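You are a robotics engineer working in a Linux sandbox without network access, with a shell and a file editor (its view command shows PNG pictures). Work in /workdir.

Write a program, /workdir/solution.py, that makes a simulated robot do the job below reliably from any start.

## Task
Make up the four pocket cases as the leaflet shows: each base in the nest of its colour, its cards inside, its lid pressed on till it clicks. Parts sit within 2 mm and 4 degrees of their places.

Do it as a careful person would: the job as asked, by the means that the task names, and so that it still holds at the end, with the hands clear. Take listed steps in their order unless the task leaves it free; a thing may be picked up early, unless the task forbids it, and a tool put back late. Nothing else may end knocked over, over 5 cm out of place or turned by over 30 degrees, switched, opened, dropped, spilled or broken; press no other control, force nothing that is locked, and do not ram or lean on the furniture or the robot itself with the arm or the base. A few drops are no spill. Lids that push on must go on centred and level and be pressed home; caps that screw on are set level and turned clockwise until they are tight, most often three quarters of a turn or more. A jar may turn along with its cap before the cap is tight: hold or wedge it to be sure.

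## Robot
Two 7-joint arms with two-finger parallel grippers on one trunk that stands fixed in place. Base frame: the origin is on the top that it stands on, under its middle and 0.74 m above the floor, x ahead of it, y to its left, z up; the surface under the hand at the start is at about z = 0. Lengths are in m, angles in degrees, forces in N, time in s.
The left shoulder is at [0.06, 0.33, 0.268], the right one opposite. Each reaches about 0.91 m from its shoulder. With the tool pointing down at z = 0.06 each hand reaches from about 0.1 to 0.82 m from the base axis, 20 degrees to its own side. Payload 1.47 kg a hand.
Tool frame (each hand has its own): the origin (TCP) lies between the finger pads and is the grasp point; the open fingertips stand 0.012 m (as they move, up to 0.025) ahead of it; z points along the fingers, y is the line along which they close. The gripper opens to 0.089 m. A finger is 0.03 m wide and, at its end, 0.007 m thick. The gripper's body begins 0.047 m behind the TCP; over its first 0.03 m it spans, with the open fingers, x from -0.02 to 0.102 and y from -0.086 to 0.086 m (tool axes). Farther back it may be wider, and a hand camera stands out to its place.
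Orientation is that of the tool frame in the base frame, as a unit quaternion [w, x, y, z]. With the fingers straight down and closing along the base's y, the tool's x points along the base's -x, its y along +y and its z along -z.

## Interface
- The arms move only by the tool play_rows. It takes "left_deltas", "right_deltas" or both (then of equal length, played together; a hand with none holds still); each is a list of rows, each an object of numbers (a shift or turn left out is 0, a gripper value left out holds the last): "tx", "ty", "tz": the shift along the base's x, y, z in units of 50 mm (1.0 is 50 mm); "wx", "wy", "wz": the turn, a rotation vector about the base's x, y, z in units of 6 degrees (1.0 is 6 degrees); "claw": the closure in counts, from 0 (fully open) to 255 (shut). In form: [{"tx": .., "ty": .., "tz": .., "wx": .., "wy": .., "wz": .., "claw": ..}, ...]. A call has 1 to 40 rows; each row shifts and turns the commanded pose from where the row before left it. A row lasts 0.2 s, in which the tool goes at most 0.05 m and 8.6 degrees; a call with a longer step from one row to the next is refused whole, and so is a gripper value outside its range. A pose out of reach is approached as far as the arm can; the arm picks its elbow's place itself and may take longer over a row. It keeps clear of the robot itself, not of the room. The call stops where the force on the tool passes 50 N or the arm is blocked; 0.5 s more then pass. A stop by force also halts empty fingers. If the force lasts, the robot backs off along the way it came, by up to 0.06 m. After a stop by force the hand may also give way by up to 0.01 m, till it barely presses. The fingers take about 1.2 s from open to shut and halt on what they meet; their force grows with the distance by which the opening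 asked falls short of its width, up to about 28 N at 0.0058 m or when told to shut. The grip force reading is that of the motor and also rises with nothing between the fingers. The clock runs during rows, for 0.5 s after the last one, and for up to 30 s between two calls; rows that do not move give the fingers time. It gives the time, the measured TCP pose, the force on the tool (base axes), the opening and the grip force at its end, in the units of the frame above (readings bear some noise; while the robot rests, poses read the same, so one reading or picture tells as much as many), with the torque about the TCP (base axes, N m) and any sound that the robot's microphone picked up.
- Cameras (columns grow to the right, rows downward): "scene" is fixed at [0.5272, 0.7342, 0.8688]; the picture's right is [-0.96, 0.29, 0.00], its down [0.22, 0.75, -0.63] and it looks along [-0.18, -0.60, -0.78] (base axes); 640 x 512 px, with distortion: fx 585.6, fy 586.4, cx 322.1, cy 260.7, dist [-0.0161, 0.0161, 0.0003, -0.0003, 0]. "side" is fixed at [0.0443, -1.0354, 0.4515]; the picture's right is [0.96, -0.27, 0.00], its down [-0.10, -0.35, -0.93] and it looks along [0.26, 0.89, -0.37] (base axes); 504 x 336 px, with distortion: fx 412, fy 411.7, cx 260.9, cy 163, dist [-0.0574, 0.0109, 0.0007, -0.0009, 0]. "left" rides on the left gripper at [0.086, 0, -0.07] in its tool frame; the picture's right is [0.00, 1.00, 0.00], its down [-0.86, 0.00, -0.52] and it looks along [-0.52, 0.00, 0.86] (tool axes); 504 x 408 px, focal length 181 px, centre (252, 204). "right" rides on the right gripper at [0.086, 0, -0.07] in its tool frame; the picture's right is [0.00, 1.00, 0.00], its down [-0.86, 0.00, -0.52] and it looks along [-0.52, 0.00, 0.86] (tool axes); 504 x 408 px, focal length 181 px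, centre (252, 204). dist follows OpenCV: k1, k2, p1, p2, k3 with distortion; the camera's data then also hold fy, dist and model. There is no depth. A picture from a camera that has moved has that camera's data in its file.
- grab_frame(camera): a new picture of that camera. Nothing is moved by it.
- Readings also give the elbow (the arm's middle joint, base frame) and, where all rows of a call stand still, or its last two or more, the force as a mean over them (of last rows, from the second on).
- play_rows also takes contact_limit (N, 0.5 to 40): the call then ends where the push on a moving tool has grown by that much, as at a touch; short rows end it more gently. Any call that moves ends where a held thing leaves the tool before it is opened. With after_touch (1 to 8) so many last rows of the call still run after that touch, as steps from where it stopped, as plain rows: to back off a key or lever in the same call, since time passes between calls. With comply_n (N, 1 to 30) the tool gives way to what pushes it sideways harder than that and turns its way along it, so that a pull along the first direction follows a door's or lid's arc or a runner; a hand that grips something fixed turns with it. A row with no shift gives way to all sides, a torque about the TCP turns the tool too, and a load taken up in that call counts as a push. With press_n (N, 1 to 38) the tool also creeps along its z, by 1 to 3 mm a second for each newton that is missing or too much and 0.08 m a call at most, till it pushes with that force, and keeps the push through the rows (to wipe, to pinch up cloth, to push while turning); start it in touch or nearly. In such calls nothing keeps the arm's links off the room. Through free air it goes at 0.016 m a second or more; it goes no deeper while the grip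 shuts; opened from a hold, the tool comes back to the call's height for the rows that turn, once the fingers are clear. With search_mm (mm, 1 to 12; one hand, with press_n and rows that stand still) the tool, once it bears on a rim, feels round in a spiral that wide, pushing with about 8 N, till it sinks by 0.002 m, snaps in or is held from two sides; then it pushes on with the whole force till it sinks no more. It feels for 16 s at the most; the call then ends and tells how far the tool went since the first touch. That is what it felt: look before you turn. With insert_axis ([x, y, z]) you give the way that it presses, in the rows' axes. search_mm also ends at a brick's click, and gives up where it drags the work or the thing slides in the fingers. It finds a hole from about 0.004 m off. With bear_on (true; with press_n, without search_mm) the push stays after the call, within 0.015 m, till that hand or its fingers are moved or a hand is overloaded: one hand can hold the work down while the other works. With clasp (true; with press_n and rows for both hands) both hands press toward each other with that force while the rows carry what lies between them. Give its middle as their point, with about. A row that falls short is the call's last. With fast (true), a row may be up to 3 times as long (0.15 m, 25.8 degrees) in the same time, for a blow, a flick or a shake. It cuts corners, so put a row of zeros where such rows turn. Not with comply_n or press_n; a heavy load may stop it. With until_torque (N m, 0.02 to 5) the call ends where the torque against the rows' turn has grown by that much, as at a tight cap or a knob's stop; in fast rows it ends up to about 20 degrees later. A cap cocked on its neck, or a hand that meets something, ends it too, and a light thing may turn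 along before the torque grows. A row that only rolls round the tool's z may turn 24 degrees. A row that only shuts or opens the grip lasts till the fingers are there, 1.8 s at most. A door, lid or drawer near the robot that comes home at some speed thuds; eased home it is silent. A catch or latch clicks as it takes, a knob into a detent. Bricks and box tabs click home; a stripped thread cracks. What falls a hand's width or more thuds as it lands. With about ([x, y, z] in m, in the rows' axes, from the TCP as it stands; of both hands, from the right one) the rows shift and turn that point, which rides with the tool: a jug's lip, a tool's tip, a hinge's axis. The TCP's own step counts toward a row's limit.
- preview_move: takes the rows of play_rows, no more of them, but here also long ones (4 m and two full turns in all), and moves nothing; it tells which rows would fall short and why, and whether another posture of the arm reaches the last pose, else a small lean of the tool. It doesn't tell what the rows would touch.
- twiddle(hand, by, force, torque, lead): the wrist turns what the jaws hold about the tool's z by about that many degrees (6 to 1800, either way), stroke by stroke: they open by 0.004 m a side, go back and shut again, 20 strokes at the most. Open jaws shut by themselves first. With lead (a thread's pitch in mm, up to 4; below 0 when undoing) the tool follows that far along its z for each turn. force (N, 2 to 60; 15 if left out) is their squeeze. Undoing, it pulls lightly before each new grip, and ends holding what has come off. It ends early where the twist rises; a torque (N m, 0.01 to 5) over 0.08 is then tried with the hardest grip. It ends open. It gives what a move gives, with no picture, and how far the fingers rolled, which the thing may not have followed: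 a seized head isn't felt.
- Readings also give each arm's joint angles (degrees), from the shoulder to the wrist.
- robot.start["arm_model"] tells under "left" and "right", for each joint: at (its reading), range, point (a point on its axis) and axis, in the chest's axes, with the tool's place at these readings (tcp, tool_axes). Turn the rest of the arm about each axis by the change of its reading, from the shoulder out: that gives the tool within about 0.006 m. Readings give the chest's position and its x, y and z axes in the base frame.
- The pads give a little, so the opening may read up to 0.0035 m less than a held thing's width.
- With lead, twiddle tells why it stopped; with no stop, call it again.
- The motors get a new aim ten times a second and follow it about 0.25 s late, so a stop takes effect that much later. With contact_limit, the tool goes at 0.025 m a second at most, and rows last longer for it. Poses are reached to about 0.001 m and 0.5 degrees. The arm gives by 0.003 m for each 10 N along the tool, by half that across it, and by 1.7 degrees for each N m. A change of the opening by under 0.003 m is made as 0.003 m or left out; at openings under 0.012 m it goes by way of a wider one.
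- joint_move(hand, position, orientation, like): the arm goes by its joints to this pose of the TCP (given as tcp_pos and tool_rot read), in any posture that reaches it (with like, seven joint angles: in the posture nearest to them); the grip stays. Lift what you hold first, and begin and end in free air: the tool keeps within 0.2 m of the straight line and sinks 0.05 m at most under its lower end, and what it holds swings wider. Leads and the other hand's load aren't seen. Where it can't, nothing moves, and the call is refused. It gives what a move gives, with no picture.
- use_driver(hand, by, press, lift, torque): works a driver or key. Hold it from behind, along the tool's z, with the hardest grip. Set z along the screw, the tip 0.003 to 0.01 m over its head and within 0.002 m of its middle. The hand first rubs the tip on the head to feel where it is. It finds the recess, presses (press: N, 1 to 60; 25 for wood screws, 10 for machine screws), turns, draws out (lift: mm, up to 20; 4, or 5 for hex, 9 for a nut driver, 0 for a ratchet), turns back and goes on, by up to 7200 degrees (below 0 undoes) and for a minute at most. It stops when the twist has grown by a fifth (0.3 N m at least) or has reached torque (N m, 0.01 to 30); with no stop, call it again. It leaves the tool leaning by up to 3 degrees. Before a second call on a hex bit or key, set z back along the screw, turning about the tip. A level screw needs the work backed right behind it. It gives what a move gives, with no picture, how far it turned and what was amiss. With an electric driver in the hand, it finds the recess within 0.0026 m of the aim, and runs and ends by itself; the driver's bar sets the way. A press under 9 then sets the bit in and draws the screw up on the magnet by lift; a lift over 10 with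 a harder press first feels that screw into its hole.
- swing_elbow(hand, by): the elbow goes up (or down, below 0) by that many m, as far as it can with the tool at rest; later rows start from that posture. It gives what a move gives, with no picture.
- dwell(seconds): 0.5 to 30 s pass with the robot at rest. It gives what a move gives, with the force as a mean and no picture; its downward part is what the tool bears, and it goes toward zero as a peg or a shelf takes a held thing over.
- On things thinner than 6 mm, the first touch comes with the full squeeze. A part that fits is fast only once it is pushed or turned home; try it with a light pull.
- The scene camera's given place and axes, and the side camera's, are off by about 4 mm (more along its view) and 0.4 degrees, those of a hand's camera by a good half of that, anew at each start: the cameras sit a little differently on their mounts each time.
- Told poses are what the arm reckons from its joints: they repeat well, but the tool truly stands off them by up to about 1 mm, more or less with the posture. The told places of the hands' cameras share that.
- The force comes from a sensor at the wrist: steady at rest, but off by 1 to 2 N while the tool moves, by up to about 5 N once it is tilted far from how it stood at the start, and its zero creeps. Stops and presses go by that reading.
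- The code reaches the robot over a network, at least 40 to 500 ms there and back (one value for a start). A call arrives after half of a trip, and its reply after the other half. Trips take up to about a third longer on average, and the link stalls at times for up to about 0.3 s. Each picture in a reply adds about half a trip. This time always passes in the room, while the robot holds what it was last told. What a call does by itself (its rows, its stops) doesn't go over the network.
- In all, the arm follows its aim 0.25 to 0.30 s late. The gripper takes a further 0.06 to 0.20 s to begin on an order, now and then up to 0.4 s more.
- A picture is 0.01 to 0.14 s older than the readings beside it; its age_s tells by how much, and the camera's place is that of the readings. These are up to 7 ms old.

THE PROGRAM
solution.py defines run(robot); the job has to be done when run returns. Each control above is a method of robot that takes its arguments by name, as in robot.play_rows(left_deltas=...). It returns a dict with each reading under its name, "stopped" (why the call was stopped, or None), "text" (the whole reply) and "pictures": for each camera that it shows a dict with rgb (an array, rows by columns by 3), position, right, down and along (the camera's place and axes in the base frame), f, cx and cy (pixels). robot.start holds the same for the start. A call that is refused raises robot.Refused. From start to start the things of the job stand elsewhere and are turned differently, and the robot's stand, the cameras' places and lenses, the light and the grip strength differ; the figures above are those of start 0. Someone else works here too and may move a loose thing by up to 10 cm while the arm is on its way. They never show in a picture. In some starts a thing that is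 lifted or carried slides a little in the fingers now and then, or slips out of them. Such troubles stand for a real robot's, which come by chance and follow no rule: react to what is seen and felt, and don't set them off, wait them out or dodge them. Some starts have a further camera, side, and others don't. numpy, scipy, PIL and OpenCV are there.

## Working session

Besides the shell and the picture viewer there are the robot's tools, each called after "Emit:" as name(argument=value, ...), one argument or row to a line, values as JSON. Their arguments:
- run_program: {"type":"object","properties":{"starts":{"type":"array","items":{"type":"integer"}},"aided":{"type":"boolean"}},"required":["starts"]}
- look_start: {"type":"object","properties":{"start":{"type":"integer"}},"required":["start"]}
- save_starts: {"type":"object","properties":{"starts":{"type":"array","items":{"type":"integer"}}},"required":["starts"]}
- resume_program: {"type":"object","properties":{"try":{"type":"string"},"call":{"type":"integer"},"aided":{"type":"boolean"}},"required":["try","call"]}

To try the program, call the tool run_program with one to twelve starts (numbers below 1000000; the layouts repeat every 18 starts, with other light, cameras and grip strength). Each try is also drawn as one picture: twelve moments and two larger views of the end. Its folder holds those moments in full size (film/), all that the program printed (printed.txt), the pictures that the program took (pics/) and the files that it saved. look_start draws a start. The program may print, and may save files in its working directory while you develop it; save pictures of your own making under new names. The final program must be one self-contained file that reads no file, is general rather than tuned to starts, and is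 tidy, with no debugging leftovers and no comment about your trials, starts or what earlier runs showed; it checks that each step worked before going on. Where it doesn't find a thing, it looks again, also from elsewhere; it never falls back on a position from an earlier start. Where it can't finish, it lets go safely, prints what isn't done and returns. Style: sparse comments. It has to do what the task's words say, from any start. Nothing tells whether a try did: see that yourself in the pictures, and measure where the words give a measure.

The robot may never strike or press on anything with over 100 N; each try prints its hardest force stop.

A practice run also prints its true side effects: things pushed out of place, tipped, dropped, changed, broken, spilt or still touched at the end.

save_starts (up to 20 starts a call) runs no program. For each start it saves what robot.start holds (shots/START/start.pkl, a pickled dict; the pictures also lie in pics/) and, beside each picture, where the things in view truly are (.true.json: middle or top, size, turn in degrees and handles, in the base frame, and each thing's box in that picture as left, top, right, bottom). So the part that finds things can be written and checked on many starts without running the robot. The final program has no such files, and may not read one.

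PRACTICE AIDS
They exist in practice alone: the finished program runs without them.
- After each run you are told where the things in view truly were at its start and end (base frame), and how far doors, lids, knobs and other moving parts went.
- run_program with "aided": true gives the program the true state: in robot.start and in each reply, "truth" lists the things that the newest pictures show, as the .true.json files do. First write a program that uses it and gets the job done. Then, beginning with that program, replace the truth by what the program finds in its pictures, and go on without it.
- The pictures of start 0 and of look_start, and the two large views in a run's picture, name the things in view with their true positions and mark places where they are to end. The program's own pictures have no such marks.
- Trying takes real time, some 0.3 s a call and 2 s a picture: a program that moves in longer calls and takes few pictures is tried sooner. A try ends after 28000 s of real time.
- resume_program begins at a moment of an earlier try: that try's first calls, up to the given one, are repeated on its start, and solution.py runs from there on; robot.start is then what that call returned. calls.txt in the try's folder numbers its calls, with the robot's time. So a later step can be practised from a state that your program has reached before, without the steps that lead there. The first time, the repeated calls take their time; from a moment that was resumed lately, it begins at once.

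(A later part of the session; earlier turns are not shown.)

```bash
cd /workdir; cat src/c_arm.py src/d_bench.py
```

```text
# ---------------------------------------------------------------- arms

class Trouble(Exception):
    """A step didn't work, and may be tried again."""


Box = namedtuple("Box", "pose size radius", defaults=(0,))
Load = namedtuple("Load", "shape colour pose")

ROBOT_BOXES = [Box(frame(*shoulder), (0, 0, height), radius) for shoulder in SHOULDERS.values()
               for height, radius in ((0.33, 0.048), (0.012, 0.064))]
ROBOT_BOXES += [Box(frame(), (0, 0, 0.05), 0.048), Box(frame(-0.03), (0.17, 0.05, 0.12), 0.008),
                Box(frame(-0.1), (0.16, 0, 0.6), 0.025)]


def clearance(points, boxes):
    """The least gap between the points and the boxes, which reach down to the table and have round corners."""
    least = np.full(points.shape[:-2], np.inf)
    for pose, size, radius in boxes:
        local = transform(np.linalg.inv(pose), points)
        beyond = np.abs(local[..., :2]) - np.array(size[:2]) / 2
        beside = np.linalg.norm(np.maximum(beyond, 0), axis=-1) + np.minimum(beyond.max(axis=-1), 0) - radius
        least = np.minimum(least, np.maximum(beside, local[..., 2] - size[2]).min(axis=-1))
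    return least


def hand_points(opening):
    """Points on the surface of fingers, gripper, camera and wrist."""
    inner, tip = opening / 2, -fingertip(opening)
    fingers = [grid(np.linspace(-0.015, 0.015, 4), (-inner - out, inner + out), [tip + up])
               for out, up in ((0, 0), (0.007, 0), (0.011, 0.015), (0.017, 0.035), (0.034, 0.05))]
    wrist = [circle(0.05, z, 10) for z in (0.15, 0.2, 0.25)]
    body = [grid((-0.03, 0.03), np.linspace(-0.07, 0.07, 5), (0.047, 0.1)),
            grid((-0.015, 0.015), (-0.086, 0.086), (0.047, 0.075)),
            grid((-0.07, -0.105), (-0.02, 0.02), (0.055, 0.095)), grid([0.062], (-0.02, 0.02), (0.07, 0.12))]
    return np.vstack(fingers + wrist + body)


def part_points(shape):
    outline = np.vstack(rectangle(0, 0, *shape.size[:2], 0, (5, 3)))[:, :3]
    return np.vstack([outline, corners(shape.size)])


def raised(pose, height):
    return frame(z=height) @ pose


def steps_between(poses):
    """The shifts and turns that lead from each pose to the next, in the base's axes."""
    turns = Rotation.from_matrix(poses[1:, :3, :3] @ np.swapaxes(poses[:-1, :3, :3], 1, 2))
    return np.diff(poses[:, :3, 3], axis=0), turns.as_rotvec(degrees=True)


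def effort(shifts, turns, stride=STRIDE):
    """How many rows each step needs."""
    return np.maximum(np.linalg.norm(shifts, axis=1) / stride, np.linalg.norm(turns, axis=1) / TURN_STRIDE)


def as_row(shift, turn):
    return dict(zip(("tx", "ty", "tz", "wx", "wy", "wz"), np.r_[shift / 0.05, turn / 6].tolist()))


def claw(opening):
    return int(np.clip(round(255 * (1 - opening / FULL_OPENING)), 0, 255))


class Arm:
    """One arm with its gripper and camera. A stance gives a pose as seen from the shoulder: the wrist's
    bearing and distance, the TCP's height, and the hand's twist from that bearing, pitch and roll."""

    def __init__(self, robot, side):
        self.robot, self.side, self.shoulder = robot, side, SHOULDERS[side]
        self.outward = np.sign(self.shoulder[1])
        self.mount, self.table, self.jig, self.sightings = np.zeros(6), None, None, []
        self.load = None
        self.read(robot.start)
        self.aim = self.pose

    def read(self, reply):
        self.pose = frame(*reply[f"{self.side}_tcp_pos"])
        self.pose[:3, :3] = Rotation.from_quat(np.roll(reply[f"{self.side}_tool_rot"], -1)).as_matrix()
        self.pose = self.pose @ HAND_TO_TOOL
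        self.opening = reply[f"{self.side}_opening"]
        self.joints = reply[f"{self.side}_joint angles"]

    def view(self, reply=None):
        reply = reply or self.robot.grab_frame(camera=self.side)
        view = View(reply["pictures"][self.side], self.pose, self.opening, self.mount, self.table)
        self.table = view.table
        return view

    def stance(self, pose):
        wrist = pose[:2, 3] + WRIST * pose[:2, 2] - self.shoulder
        bearing = np.degrees(np.arctan2(wrist[1], wrist[0]))
        yaw, pitch, roll = Rotation.from_matrix(pose[:3, :3]).as_euler("ZYX", degrees=True)
        twist = (yaw - bearing) % 360
        if pose is self.aim:
            by_joint = 180 + self.outward * self.joints[6]
            twist = by_joint + wrap(twist - by_joint)
        return np.array([bearing, np.linalg.norm(wrist), pose[2, 3], twist, pitch, roll])

    def poses(self, stances):
        bearing, distance, z, twist, pitch, roll = np.array(stances, float).T
        poses = np.tile(np.eye(4), (len(z), 1, 1))
        poses[:, :3, :3] = Rotation.from_euler("ZYX", np.c_[bearing + twist, pitch, roll], degrees=True).as_matrix()
        wrists = self.shoulder + distance[:, None] * np.c_[np.cos(bearing * DEG), np.sin(bearing * DEG)]
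        poses[:, :3, 3] = np.c_[wrists - WRIST * poses[:, :2, 2], z]
        return poses

    def strain(self, pose):
        """How awkward the pose is for this arm; infinite if it is plainly out of reach."""
        bearing, distance, z, twist = self.stance(pose)[:4]
        reach = np.hypot(distance, z + WRIST * pose[2, 2] - SHOULDER_HEIGHT)
        if reach > 0.69 or distance < 0.172 or abs(twist - 180) > 166 or abs(bearing) > 135:
            return np.inf
        return max(reach - 0.58, 0) * 25 + max(0.26 - distance, 0) * 40 + max(abs(twist - 180) - 145, 0) / 8

    def points(self, opening=None, load=None):
        points, load = hand_points(self.opening if opening is None else opening), load or self.load
        return np.vstack([points, transform(load.pose, part_points(load.shape))]) if load else points

    def sweep(self, start, end):
        """Poses from one stance to another, a row apart."""
        rough = self.poses(np.linspace(start, end, 13))
        count = int(np.ceil(12 * effort(*steps_between(rough)).max() * 1.02))
        return self.poses(np.linspace(start, end, max(count, 1) + 1)[1:])

    def route(self, start, goal, points, boxes):
        """A clear way between two poses that goes round the shoulder, as low and direct as may be."""
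        first, last = self.stance(start), self.stance(goal)
        tall = [box for box in boxes if box.size[2] > 0.06]
        margin = min(0.012, clearance(transform(np.array([start, goal]), points), tall).min() - 0.002)
        boxes = [box if box.size[2] > 0.06 else box._replace(pose=raised(box.pose, 0.011 - margin)) for box in boxes]
        for level, distance in itertools.product((0, 0.07, 0.085, 0.1, 0.14, 0.22, 0.33), (None, 0.3, 0.22, 0.42)):
            keys = np.array([first, first, last, last])
            keys[:, 2] = np.maximum(keys[:, 2], level)
            keys[1:3, 1] = distance or keys[1:3, 1]
            keys = [first, *keys, last]
            legs = [self.sweep(a, b) if np.any(a != b) else np.zeros((0, 4, 4)) for a, b in zip(keys, keys[1:])]
            across = np.concatenate([self.poses(keys[1:2]), *legs[1:-1]])
            if clearance(transform(across, points), boxes).min() >= margin:
                return np.concatenate([*legs[:-1], legs[-1], [goal]])
        return None

    def allows(self, *paths):
        """Whether the robot says that the arm can follow these paths from where it is."""
        keys = [path[np.unique(np.linspace(0, len(path) - 1, 36 // len(paths)).round().astype(int))] for path in paths]
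        rows = [as_row(*step) for step in zip(*steps_between(np.concatenate([[self.aim], *keys])))]
        try:
            text = self.robot.preview_move(**{f"{self.side}_deltas": rows})["text"]
        except self.robot.Refused:
            return False
        if "fall short" in text: say("  preview:", text[:230])  #D
        return "fall short" not in text

    def play(self, rows, **options):
        try:
            reply = self.robot.play_rows(**{f"{self.side}_deltas": rows}, **options)
        except self.robot.Refused as refusal:
            raise Trouble(f"the {self.side} arm refused a move: {refusal}")
        self.read(reply)
        if reply.get("stopped") or reply.get("heard"): say("   ", self.side, str(reply.get("stopped")).replace(": the force on the tool changed by as much as was asked; the commanded pose now lies on the row's line, as far along as the tool got", " F")[:200], reply.get("heard"), self.pose[:3, 3], reply[self.side + "_ft_force"])  #D
        return reply

    def rows_along(self, path, stride=STRIDE):
        shifts, turns = steps_between(np.concatenate([[self.aim], path]))
        counts = np.ceil(effort(shifts, turns, stride) - 1e-4).astype(int)
        return [as_row(shift / count, turn / count) for shift, turn, count in zip(shifts, turns, counts)
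                for _ in range(count)]

    def follow(self, path, opening=None, stride=STRIDE):
        rows = self.rows_along(path, stride) + [{}]
        if opening is not None and abs(opening - self.opening) > 0.002:
            rows[0]["claw"] = claw(opening)
        for first in range(0, len(rows), 40):
            stopped = self.play(rows[first:first + 40]).get("stopped")
            if stopped:
                break
        miss = to_vector(relative(path[-1], self.pose))
        if stopped or np.linalg.norm(miss[:3]) > 0.004 or np.linalg.norm(miss[3:]) > 2 * DEG:
            self.aim = self.pose
            raise Trouble(f"the {self.side} arm didn't get there: {stopped or 'it fell short'}")
        self.aim = path[-1] @ from_vector(0.3 * miss)

    def straighten(self):
        """Brings the elbow back over the line from shoulder to wrist, as it drifts aside in long moves."""
        try:
            if abs(self.joints[2]) > 22:
                self.read(self.robot.swing_elbow(hand=self.side, by=0.3))
            if abs(self.joints[2]) > 22:
                bearing, _, _, twist, _, _ = self.stance(self.aim)
                like = np.array(self.joints) * (0, 1, 0, 1, 0, 1, 0)
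                like[[0, 6]] = -self.outward * bearing, self.outward * (twist - 180)
                turn = Rotation.from_matrix((self.aim @ HAND_TO_TOOL)[:3, :3]).as_quat()
                self.read(self.robot.joint_move(hand=self.side, position=self.aim[:3, 3].tolist(),
                                                orientation=np.roll(turn, 1).tolist(), like=like.tolist()))
        except self.robot.Refused:
            pass

    def move(self, pose, opening=None, stride=STRIDE):
        self.follow(pose[None], opening, stride)

    def travel(self, goal, boxes, opening=None):
        path = self.route(self.aim, goal, self.points(max(self.opening, opening or 0)), boxes)
        if path is None:
            raise Trouble(f"there is no clear way for the {self.side} arm")
        self.follow(path, opening)
        if not self.load:
            self.straighten()

    def lower(self, z, force, stride):
        """Goes straight down to z or till it meets that force. Tells whether it did, and what was heard."""
        goal = raised(self.aim, z - self.aim[2, 3])
        stride = max(stride, (self.aim[2, 3] - z) / 38)
        reply = self.play(self.rows_along([goal], stride) + [{}], contact_limit=force)
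        touched = bool(reply.get("stopped"))
        self.aim = raised(goal, self.pose[2, 3] - z) if touched else goal
        return touched, str(reply.get("heard") or "")

    def set_opening(self, opening):
        self.play([{"claw": claw(opening)}])

    def holds(self, shape):
        return abs(self.opening - shape.grip) < 0.004

# ---------------------------------------------------------------- what lies where

class Thing:
    """A loose part, as the pictures so far have shown it."""

    def __init__(self, colour):
        self.colour, self.weight, self.lid_evidence = colour, 0, 0
        self.fits, self.seen_in = None, None

    def update(self, fits, weight, view):
        if LID in fits:
            self.lid_evidence += weight ** 2 * (fits[LID].score - fits[BASE].score)
        if weight > 0.5 * self.weight:
            self.fits, self.weight, self.seen_in = fits, weight, view

    @property
    def shape(self):
        return PACK if PACK in self.fits else LID if self.lid_evidence > 0 else BASE

    @property
    def pose(self):
        return self.fits[self.shape].pose


def box_corners(box):
    return transform(box.pose, (corners(box.size)[:, None] + circle(box.radius, 0, 12)).reshape(-1, 3))


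class Bench:
    """The jig with its cases, the leaflet, and the loose parts."""

    def __init__(self, jig, leaflet):
        self.jig = jig
        self.cases = {colour: [] for colour in NESTS}
        self.places = {colour: frame(*NESTS[colour]) for colour in NESTS}
        self.things = []
        self.leaflet = [Box(leaflet @ frame(pitch=LEAFLET_LEAN) @ frame(0.03), (0.06, LEAFLET_WIDTH, LEAFLET_SLANT)),
                        Box(leaflet @ frame(0.125), (0.15, LEAFLET_WIDTH, 0.07))]
        self.wall = Box(jig @ frame(relative(jig, leaflet)[0, 3] + 0.23 + 0.25), (0.5, 3, 1))
        self.table_marks = [*SHOULDERS.values(), leaflet[:2, 3]]
        spots = grid(np.arange(-0.06, 0.85, 0.03), np.arange(-0.9, 0.91, 0.03), [0.015])
        self.ground = spots[self.may_hold(spots) & (clearance(spots[:, None], self.fixed()) > 0.02)]
        self.unseen = np.ones(len(self.ground), bool)

    def may_hold(self, points):
        """Whether a loose part can lie there: before the wall, and within an arm's reach."""
        reach = np.min([np.linalg.norm(points[:, :2] - shoulder, axis=1) for shoulder in SHOULDERS.values()], axis=0)
        return (reach < 0.8) & (points[:, 0] > -0.08) & (clearance(points[:, None], [self.wall]) > 0)

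    def case_boxes(self):
        return [Box(raised(self.jig @ self.places[colour], case[-1].seat), LID.size[:2] + case[-1].size[2:])
                for colour, case in self.cases.items() if case]

    def tall(self):
        return ROBOT_BOXES + [self.wall] + [box._replace(radius=0.008) for box in self.leaflet]

    def fixed(self):
        return self.tall() + self.case_boxes() + [Box(self.jig, JIG_SIZE), Box(self.jig, (0.026, 0.27, 0.008))]

    def in_the_way(self):
        """What a travelling hand keeps clear of: a loose part may have come to lie anywhere."""
        return self.tall() + self.case_boxes() + [Box(frame(), (4, 4, LID.size[2]))]

    def around(self, thing=None):
        others = [Box(other.pose, PACK.size if other.shape is PACK else LID.size)
                  for other in self.things if other is not thing]
        return self.fixed() + others

    def wanted(self, colour):
        """The shapes of this colour that are still to be put in."""
        if colour in NESTS:
            return [shape for shape in (BASE, LID) if shape not in self.cases[colour]]
        return [PACK for case in NESTS if CARDS[case] == colour and PACK not in self.cases[case]]

    def best(self, colour):
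        things = sorted((thing for thing in self.things if thing.colour == colour), key=lambda thing: -thing.weight)
        return things[:len(self.wanted(colour))]

    def find(self, shape, colour):
        things = sorted(self.best(colour), key=lambda thing: thing.lid_evidence)
        if len(things) == len(self.wanted(colour)):
            return things[-1 if shape is LID else 0]
        return next((thing for thing in things if thing.shape is shape), None)

    def all_found(self):
        return all(len(self.best(colour)) == len(self.wanted(colour)) for colour in COLOUR_NAMES)

    def on_table(self, points):
        """Whether each set of points lies between places that are known to be table."""
        hull = ConvexHull(self.table_marks).equations
        return np.all(points[..., :2] @ hull[:, :2].T + hull[:, 2] < 0.02, axis=(-1, -2))

    def observe(self, view, covers):
        """Takes in what the view shows of the loose parts. covers are outlines of what else is in view."""
        boxes = ROBOT_BOXES + self.leaflet + self.case_boxes() + [Box(self.jig, JIG_SIZE)]
        ignored = np.any([view.cover(points) for points in [*map(box_corners, boxes), *covers]], axis=0)
        hidden = ignored | view.blocked

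        def visible(pose):
            return np.mean(~view.at(hidden, transform(pose, part_points(PACK) + (0, 0, 0.01)), True), axis=-1)

        def distance(points):
            return np.linalg.norm(points - view.camera[:3, 3], axis=-1)

        for colour in filter(self.wanted, COLOUR_NAMES):
            unmatched = [thing for thing in self.things if thing.colour == colour]
            for fits in find_parts(view, colour, ignored):
                pose, _, support, _ = max(fits.values(), key=lambda fit: fit.score)
                place = pose[None, :3, 3]
                if not self.may_hold(place)[0] or clearance(place, self.fixed()) < 0.012 or support < 0.25:
                    continue
                thing = min(unmatched, key=lambda thing: apart(thing.pose, pose), default=None)
                if thing is None or apart(thing.pose, pose) > 0.04:
                    thing = Thing(colour)
                    self.things.append(thing)
                else:
                    unmatched.remove(thing)
                thing.update(fits, support * visible(pose) ** 2 / distance(place[0]), view)
                if thing.seen_in is view and thing.weight > 1.5:
                    self.table_marks.append(pose[:2, 3])
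            for thing in unmatched:
                if visible(thing.pose) > 0.6 and distance(thing.pose[:3, 3]) < 0.45 and (
                        distance(thing.pose[:3, 3]) < 0.25
                        or colour_match(view, thing.pose[None], thing.shape, colour)[0][0] < 0.2):
                    self.things.remove(thing)
        self.things = [thing for thing in self.things if thing in self.best(thing.colour) or thing.seen_in is view]
        spots = from_vector(np.c_[self.ground * (1, 1, 0), np.zeros((len(self.ground), 3))])
        self.unseen &= (visible(spots) < 0.9) | (distance(self.ground) > 0.55)
```

```bash
cd /workdir; cat src/e_job.py src/z_dev.py
```

```text
# ---------------------------------------------------------------- the job

Plan = namedtuple("Plan", "arm thing grip opening turn")
Grip = namedtuple("Grip", "cost pose held opening")


def grips(shape):
    """Ways to take a part, plainest first: the hand's pose on it, and its pose in the shut hand."""
    found = []
    for flip, shift, lean, twist, gap in itertools.product(
            (0, 180), (0, -11, 11, -22, 22, -33, 33), (0, -15, 15, 30, 45), (0, -10, 10, -20, 20), (8, 5, 3)):
        tip = max(shape.tip if lean == 0 else 0.0075, 0.003 + 0.015 * abs(np.sin(lean * DEG)))
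        pose, square = (frame(shift * MM, 0, tip, yaw, lean) @ frame(z=fingertip(shape.grip))
                        for yaw in (flip + twist, flip))
        opening = shape.size[1] / np.cos(twist * DEG) + 0.03 * abs(np.tan(twist * DEG)) + 2 * gap * MM
        cost = (shift / 11) ** 2 + abs(lean) / 5 + abs(twist) / 2 + (8 - gap) / 2
        plain = lean == twist == 0 and abs(shift) < 12
        found.append(Grip(cost + (0 if plain else PLAIN_COST), pose, np.linalg.inv(square), opening))
    return sorted(found, key=lambda grip: grip.cost)


PLAIN_COST = 100
GRIPS = {shape: grips(shape) for shape in (BASE, PACK, LID)}


class Job:
    def __init__(self, robot):
        self.robot = robot
        self.arms = [Arm(robot, side) for side in SHOULDERS]
        self.bench = None
        self.active = None

    # ------------------------------------------------------------ getting about

    def park(self, arm):
        twist = np.clip(arm.stance(arm.aim)[3], 30, 330)
        rests = arm.poses([(arm.outward * bearing, distance, 0.25, twist, 0, 0)
                           for bearing in (78, 55, 35, 15, -5) for distance in (0.3, 0.24)])
        gaps = clearance(transform(rests, arm.points()), self.bench.tall())
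        arm.travel(rests[np.argmax(np.minimum(gaps, 0.04))], self.bench.in_the_way())

    def use(self, arm):
        """Gives the arm the bench to itself."""
        if arm is not self.active:
            self.park(self.other(arm))
            self.active = arm

    def other(self, arm):
        return self.arms[1 - self.arms.index(arm)]

    def go(self, arm, pose, opening=None):
        """Travels there if the arm can, and tells whether it did."""
        self.use(arm)
        path = arm.route(arm.aim, pose, arm.points(), self.bench.in_the_way())
        if path is None or not arm.allows(path):
            return False
        arm.follow(path, opening)
        if not arm.load:
            arm.straighten()
        return True

    # ------------------------------------------------------------ looking

    def look(self, arm, view=None):
        view = view or arm.view()
        other = self.other(arm)
        covers = [transform(other.pose, other.points())]
        if arm.load:
            covers.append(transform(view.hand @ arm.load.pose, corners(arm.load.shape.size)))
        self.bench.observe(view, covers)
        return view

    def find_bench(self):
        views = [arm.view(self.robot.start) for arm in self.arms]
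        lookouts = [(arm, twist) for twist in (120, 240, 60, 300) for arm in self.arms]
        while True:
            jig = find_jig(views)
            leaflet = None if jig is None else find_leaflet(views, jig)
            if leaflet is not None:
                break
            if not lookouts:
                raise Trouble("the jig and the leaflet weren't found")
            arm, twist = lookouts.pop(0)
            arm.travel(arm.poses([(-15 * arm.outward, 0.25, 0.36, twist, 0, 0)])[0], ROBOT_BOXES)
            views.append(arm.view())
        self.bench = Bench(jig, leaflet)
        for arm, view in zip(self.arms, views):
            arm.jig = jig
            self.look(arm, view)

    def calibrate(self, arm):
        """Looks at the jig from several sides, to learn how the camera sits on the hand."""
        way = self.bench.jig[:2, 3] - arm.shoulder
        bearing, distance = np.degrees(np.arctan2(way[1], way[0])), min(np.linalg.norm(way), 0.58)
        twists = [65, 180, 295, 240, 120]
        if arm.stance(arm.aim)[3] > 180:
            twists = [360 - twist for twist in twists]
        for twist in twists:
            pose = arm.poses([(bearing, distance, 0.16, twist, 0, 0)])[0] @ frame(-0.015)
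            if len(arm.sightings) < 3 and self.go(arm, pose, FULL_OPENING):
                view = arm.view()
                fit = fit_edges([view], arm.jig, jig_edges, slack(5, 5, 5, 1, 1, 1), (4, 3, 2, 1.5))
                if fit.support > 0.4:
                    arm.sightings.append((view.told, relative(view.camera, fit.pose), fit.information))
                    arm.jig, arm.mount = calibrate(arm.sightings, arm.jig, arm.mount)
                    view.camera = view.told @ from_vector(arm.mount)
                say("calib", arm.side, round(fit.support, 2), brief(arm.jig), (arm.mount / slack(1, 1, 1, 1, 1, 1)).round(1))  #D
                self.look(arm, view)
        if len(arm.sightings) < 2:
            raise Trouble(f"the {arm.side} camera couldn't get a view of the jig")

    def search(self, found, centre):
        """Looks over the table, from the centre outward, until found() or nothing is left to see."""
        bench = self.bench
        stances = [(bearing, distance, 0.24, twist, 0, 0) for bearing in range(-100, 101, 25)
                   for distance in (0.28, 0.42, 0.55) for twist in range(45, 316, 45)]
        lookouts = []
        for arm in self.arms:
            poses = arm.poses(stances)
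            poses = poses[(clearance(transform(poses, arm.points()), bench.tall()) > 0.03)
                          & (poses[:, 1, 3] * arm.outward > -0.1)]
            x, y, _ = np.moveaxis(transform(np.linalg.inv(poses), bench.ground), -1, 0)
            in_view = (x > -0.12) & (x < 0.22) & (np.abs(y) < 0.26 + 0.4 * x) & ((x < 0.07) | (np.abs(y) > 0.2))
            lookouts += zip(itertools.repeat(arm), poses, in_view)
        likely = np.exp(-np.linalg.norm(bench.ground[:, :2] - centre, axis=1) / 0.2)

        def worth(index):
            arm, pose, in_view = lookouts[index]
            trip = np.abs(arm.stance(pose) - arm.stance(arm.aim)) @ (1 / 150, 2, 0, 1 / 200, 0, 0)
            return np.sum(likely[in_view & bench.unseen]) / (1.5 + trip + (arm is not self.active))

        for _ in range(24):
            if found() or not lookouts:
                break
            best = max(range(len(lookouts)), key=worth)
            if worth(best) == 0:
                break
            arm, pose, in_view = lookouts.pop(best)
            if self.go(arm, pose):
                self.look(arm)
                likely[in_view] *= 0.3
                say("lookout", arm.side, arm.stance(pose)[:4].round(2), len(bench.things))  #D

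    def locate(self, shape, colour):
        bench = self.bench
        for afresh in (False, True):
            if bench.find(shape, colour) is None:
                bench.unseen |= afresh
                self.search(lambda: bench.find(shape, colour), self.active.pose[:2, 3])
        if bench.find(shape, colour) is None:
            raise Trouble("it wasn't found")
        return bench.find(shape, colour)

    # ------------------------------------------------------------ planning

    def seat(self, arm, shape, case, turn):
        return arm.jig @ self.bench.places[case] @ frame(z=shape.seat, yaw=turn)

    def hover(self, shape, seated):
        """The hand's pose over its seated one, from which the part clears what is in the nest."""
        below = PACK.seat + PACK.size[2] if shape is LID else shape.entry
        return raised(seated, below + 0.012 - shape.seat)

    def takes(self, pose, shape, boxes, plain):
        """The arms and grips with which a part at this pose can be taken, each with its cost."""
        near = [box for box in boxes if clearance(pose[None, :3, 3] * (1, 1, 0), [box]) < 0.3]
        tall = [box for box in near if box.size[2] > 0.06]
        for grip in GRIPS[shape]:
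            if (grip.cost < PLAIN_COST) != plain:
                continue
            hand = pose @ grip.pose
            points = transform(hand, hand_points(grip.opening))
            if clearance(points, near) > 0.002 and clearance(points, tall) > 0.006:
                for arm in self.arms:
                    if arm.strain(hand) < np.inf:
                        yield grip.cost + arm.strain(hand), arm, grip

    def direct_ways(self, pose, shape, case, boxes):
        """The ways to bring a part from this pose straight to its seat, each with its cost."""
        for cost, arm, grip in self.takes(pose, shape, boxes, True):
            for turn in (0,) if shape is PACK else (0, 180):
                seated = self.seat(arm, shape, case, turn) @ grip.pose
                gap = clearance(transform(seated, hand_points(shape.grip + 0.012)), self.bench.tall())
                if arm.strain(seated) < np.inf and gap > 0.008:
                    swing = abs(arm.stance(seated)[3] - arm.stance(pose @ grip.pose)[3])
                    yield cost + arm.strain(seated) / 2 + swing / 200, arm, grip, turn

    def free_spots(self, arm, load, near, case, boxes):
        """Hand poses that set the load down on clear table from where it can go straight to its seat."""
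        shape = load.shape
        spots = self.bench.ground[clearance(self.bench.ground[:, None] * (1, 1, 0), boxes) > 0.05]
        vectors = grid(range(len(spots)), [0], np.arange(0, 360, 30) * DEG)
        vectors = np.c_[spots[vectors[:, 0].astype(int), :2], np.zeros((len(vectors), 3)), vectors[:, 2]]
        poses = from_vector(vectors)
        turns = np.abs(wrap(vectors[:, 5] / DEG - heading(near)))
        outline, fingers = part_points(shape), hand_points(min(shape.grip + 0.03, FULL_OPENING))
        for pose in poses[np.argsort(np.linalg.norm(vectors[:, :2] - near[:2, 3], axis=1) + turns / 1500)]:
            hand = pose @ np.linalg.inv(load.pose)
            points = np.vstack([transform(pose, outline), transform(hand, fingers)])
            if (arm.strain(hand) < 1.5 and self.bench.on_table(points[:len(outline)]) and clearance(points, boxes) > 0.015
                    and (case is None or any(way[0] < 1.5 for way in self.direct_ways(pose, shape, case, boxes)))):
                yield hand

    def plan(self, thing, shape, case):
        """How to take the part next: for its seat if that can be done, or else to set it down elsewhere."""
        pose, boxes = thing.fits[shape].pose, self.bench.around(thing)

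        def ranked(ways):
            def cost(way):
                arm, hand = way[1], pose @ way[2].pose
                trip = abs(arm.stance(hand)[3] - arm.stance(arm.aim)[3]) / 150
                is_there = arm is self.active and self.is_over(arm, hand)
                return way[0] + trip + (arm is not self.active) - 2 * is_there
            return sorted(ways, key=cost)

        for _, arm, grip, turn in ranked(self.direct_ways(pose, shape, case, boxes))[:10]:
            seated = self.seat(arm, shape, case, turn) @ grip.pose
            if self.works(arm, Load(shape, thing.colour, grip.held), pose @ grip.pose, grip.opening, seated):
                return Plan(arm, thing, grip, grip.opening, turn)
        ways = ranked([*self.takes(pose, shape, boxes, True), *self.takes(pose, shape, boxes, False)])
        refused = []
        for _, arm, grip in ways:
            hand, load = pose @ grip.pose, Load(shape, thing.colour, grip.held)
            if any(arm is tried and np.allclose(hand, was) for tried, was in refused) or len(refused) > 30:
                continue
            if self.works(arm, load, hand, grip.opening):
                for spot in itertools.islice(self.free_spots(arm, load, pose, case, boxes), 2):
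                    if self.works(arm, load, hand, grip.opening, spot):
                        return Plan(arm, thing, grip, grip.opening, None)
            refused.append((arm, hand))
        raise Trouble("neither hand can take it")

    def works(self, arm, load, hand, opening, end=None):
        """Whether the arm can go and take the load with its hand at that pose, and carry it to the end pose."""
        self.use(arm)
        boxes = self.bench.in_the_way()
        paths = [arm.route(arm.aim, raised(hand, LOOK_HEIGHT), arm.points(opening), boxes), hand[None]]
        if end is not None:
            paths += [arm.route(hand, raised(end, 0.03), arm.points(load.shape.grip, load), boxes), end[None]]
        return all(path is not None for path in paths) and arm.allows(*paths)

    @staticmethod
    def is_over(arm, hand):
        offset = to_vector(relative(raised(hand, LOOK_HEIGHT), arm.aim))
        return np.linalg.norm(offset[:3]) < 0.02 and np.linalg.norm(offset[3:]) < 12 * DEG

    # ------------------------------------------------------------ handling

    def approach(self, shape, colour, case):
        """Brings a hand over the part, until a look from there agrees with the plan."""
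        view = None
        for _ in range(7):
            thing = self.locate(shape, colour)
            plan = self.plan(thing, shape, case)
            hand = thing.fits[shape].pose @ plan.grip.pose
            say("plan", plan.arm.side, brief(thing.fits[shape].pose), "grip", brief(plan.grip.pose), round(plan.opening, 3), "turn", plan.turn, "ev %.2f w %.1f" % (thing.lid_evidence, thing.weight), plan.arm.stance(hand)[[0, 1, 3]].round(2))  #D
            if thing.seen_in is view and self.is_over(plan.arm, hand):
                return plan, hand
            plan.arm.travel(raised(hand, LOOK_HEIGHT), self.bench.in_the_way(), plan.opening)
            view = self.look(plan.arm)
        raise Trouble("it couldn't be approached")

    def take(self, shape, colour, case):
        (arm, thing, grip, opening, turn), hand = self.approach(shape, colour, case)
        arm.move(raised(hand, shape.size[2] + 0.004 - transform(hand, hand_points(opening))[:, 2].min()), opening)
        if abs(arm.opening - opening) > 0.003:
            arm.set_opening(opening)
        touched, _ = arm.lower(hand[2, 3], 4, 0.004)
        if touched and arm.pose[2, 3] > hand[2, 3] + 0.002:
            raise Trouble("the fingers met something on the way down")
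        arm.set_opening(0)
        say("  shut", round(arm.opening, 4), arm.joints)  #D
        if shape is not PACK and len(self.bench.wanted(colour)) == 2 and arm.opening > LID.grip - 0.002:
            thing.lid_evidence = 1000
        if not arm.holds(shape) or thing.lid_evidence == 1000 and shape is BASE:
            raise Trouble("the fingers didn't shut on it")
        view = arm.view()
        expected = view.hand @ grip.held
        expected = frame(*expected[:2, 3], 0, heading(expected))
        fit = fit_part([view], expected, shape, colour, slack(2, 0.5, 0.3, 0.1, 0.1, 0.5))
        arm.load = Load(shape, colour, relative(view.hand, fit.pose))
        say("  in hand", brief(relative(grip.held, arm.load.pose), 1000), "sup %.2f sc %.2f" % (fit.support, fit.score))  #D
        self.bench.things.remove(thing)
        return arm, turn

    def release(self, arm):
        """Opens the fingers a little and draws the hand straight up."""
        arm.set_opening(min(arm.opening + 0.012, FULL_OPENING))
        arm.load = None
        arm.move(raised(arm.aim, LOOK_HEIGHT))
        arm.straighten()

    def set_down(self, arm, case):
        """Puts the load on clear table."""
        load = arm.load
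        for _ in range(4):
            spots = self.free_spots(arm, load, arm.pose @ load.pose, case, self.bench.around())
            spot = next((spot for spot in itertools.islice(spots, 8) if self.go(arm, raised(spot, 0.04))), None)
            if spot is None:
                case = None
                continue
            self.look(arm)
            if clearance(transform(spot, arm.points(load.shape.grip + 0.012)), self.bench.around()) < 0.004:
                continue
            arm.lower(spot[2, 3] - 0.003, 3, 0.003)
            if arm.pose[2, 3] < spot[2, 3] + 0.008:
                self.release(arm)
                self.look(arm)
                return
            arm.move(raised(spot, 0.04))
        raise Trouble("there is no clear place to put it down")

    def line_up(self, arm, case, turn):
        """The hand's pose that seats the load, from one picture of both the load and the jig."""
        shape, colour, held = arm.load
        view = arm.view()
        covers = [transform(view.hand @ held, corners(shape.size)), *map(box_corners, self.bench.case_boxes())]
        jig = fit_edges([view], arm.jig, jig_edges, slack(1.5, 1.5, 0.7, 0.15, 0.15, 0.3), (3, 2, 1.5), covers)
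        fit = fit_part([view], view.hand @ held, shape, colour, slack(3, 0.3, 2, 0.2, 3, 0.3))
        say("  hover jig", brief(relative(arm.jig, jig.pose), 1000), "sup %.2f" % jig.support, "part", brief(relative(view.hand @ held, fit.pose), 1000), "sup %.2f sc %.2f" % (fit.support, fit.score))  #D
        seat = frame(*jig.pose[:2, 3], 0, heading(jig.pose)) @ relative(arm.jig, self.seat(arm, shape, case, turn))
        return seat @ np.linalg.inv(held)

    def put_in(self, arm, case, turn):
        shape, colour, held = arm.load
        seated = self.seat(arm, shape, case, turn) @ np.linalg.inv(held)
        arm.travel(self.hover(shape, seated), self.bench.in_the_way()[:-1] + [Box(frame(), (4, 4, 0.025))])
        if not arm.holds(shape):
            raise Trouble("it slipped out of the fingers")
        seated = self.line_up(arm, case, turn)
        arm.move(raised(self.hover(shape, seated), -0.008))
        say("  above", brief(relative(seated, arm.pose), 1000))  #D
        arm.lower(seated[2, 3] - 0.003, 3.5, 0.002)
        say("  down", brief(relative(seated, arm.pose), 1000))  #D
        if arm.pose[2, 3] > seated[2, 3] + (0.004 if shape is LID else 0.002):
            raise Trouble("it didn't go in")
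        self.release(arm)
        self.bench.cases[case].append(shape)
        self.look(arm)
        if shape is LID:
            self.press(arm, seated @ held)

    def press(self, arm, lid):
        """Presses on the lid's top with the shut fingers, and tells whether it clicked."""
        yaw = heading(lid) + 180 * (abs(wrap(heading(lid) - heading(arm.aim))) > 90)
        top = frame(*lid[:2, 3], LID.seat + LID.size[2] + fingertip(0), yaw)
        arm.set_opening(0)
        arm.move(raised(top, 0.006))
        _, heard = arm.lower(top[2, 3] - 0.016, 32, 0.002)
        say("  pressed", brief(relative(top, arm.pose), 1000), heard)  #D
        arm.move(raised(top, 0.025))

    def recover(self, arm):
        if arm.load and arm.holds(arm.load.shape):
            self.set_down(arm, None)
            return
        arm.load = None
        if arm.aim[2, 3] < 0.06:
            arm.set_opening(min(arm.opening + 0.012, FULL_OPENING))
            arm.move(raised(arm.aim, LOOK_HEIGHT))
        self.look(arm)

    def add(self, shape, case):
        colour = CARDS[case] if shape is PACK else case
        for _ in range(7):
            say("==", shape.name, COLOUR_NAMES[case])  #D
            try:
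                arm, turn = self.take(shape, colour, case)
                if turn is None:
                    self.set_down(arm, case)
                else:
                    self.put_in(arm, case, turn)
                    return
            except Trouble as trouble:
                print(f"{COLOUR_NAMES[colour]} {shape.name}: {trouble}")
                self.recover(self.active)

    def perform(self):
        self.find_bench()
        for arm in self.arms:
            arm.straighten()
            self.calibrate(arm)
        self.search(self.bench.all_found, self.bench.jig[:2, 3])
        say("things", [(COLOUR_NAMES[t.colour], t.shape.name[0], round(t.weight, 1)) for t in self.bench.things])  #D
        for stage, shape in enumerate((BASE, PACK, LID)):
            waiting = [case for case, parts in self.bench.cases.items() if len(parts) == stage]

            def remoteness(case):
                thing = self.bench.find(shape, CARDS[case] if shape is PACK else case)
                return np.linalg.norm(thing.pose[:2, 3] - self.active.shoulder) if thing else np.inf

            while waiting:
                case = min(waiting, key=remoteness)
                waiting.remove(case)
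                self.add(shape, case)
        self.park(self.active)


def run(robot):
    robot = Logged(robot)  #D
    job = Job(robot)
    try:
        job.perform()
    except Trouble as trouble:
        print(f"Stopped: {trouble}")
    finally: robot.save()  #D
    for case, name in ((case, COLOUR_NAMES[case]) for case in NESTS):
        missing = [shape.name for shape in (BASE, PACK, LID) if not job.bench or shape not in job.bench.cases[case]]
        print(f"The {name} case " + (f"still lacks its {', '.join(missing)}." if missing else "is made up."))

import pickle, time, os
np.set_printoptions(suppress=True, legacy="1.25")
LOG = []
CLOCK = [0.0, time.time()]
def say(*a): print("[%d %.0f]" % (len(LOG), CLOCK[0]), *a)
def brief(T, k=1):
    e = Rotation.from_matrix(T[:3, :3]).as_euler("ZYX", degrees=True)
    f = "%.4f %.4f %.4f" if k == 1 else "%.1f %.1f %.1f"
    return "(" + f % tuple(T[:3, 3] * k) + " | %.1f %.1f %.1f)" % tuple(e)
class Logged:
    def __init__(s, r):
        s.r = r; s.start = r.start; s.Refused = r.Refused; LOG.clear(); CLOCK[1] = time.time()
    def __getattr__(s, n):
        def call(**k):
            try: o = getattr(s.r, n)(**k)
            except s.r.Refused as e:
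                LOG.append((n, k, str(e))); raise
            LOG.append((n, k, o)); CLOCK[0] = o.get("time_s", CLOCK[0])
            return o
        return call
    def save(s):
        say("real time %.0f cpu %.0f" % (time.time() - CLOCK[1], time.process_time()))
        if type(s.r).__name__ not in ("Mock", "Replay"): pickle.dump((dict(s.start), LOG), open("log.pkl", "wb"))
```

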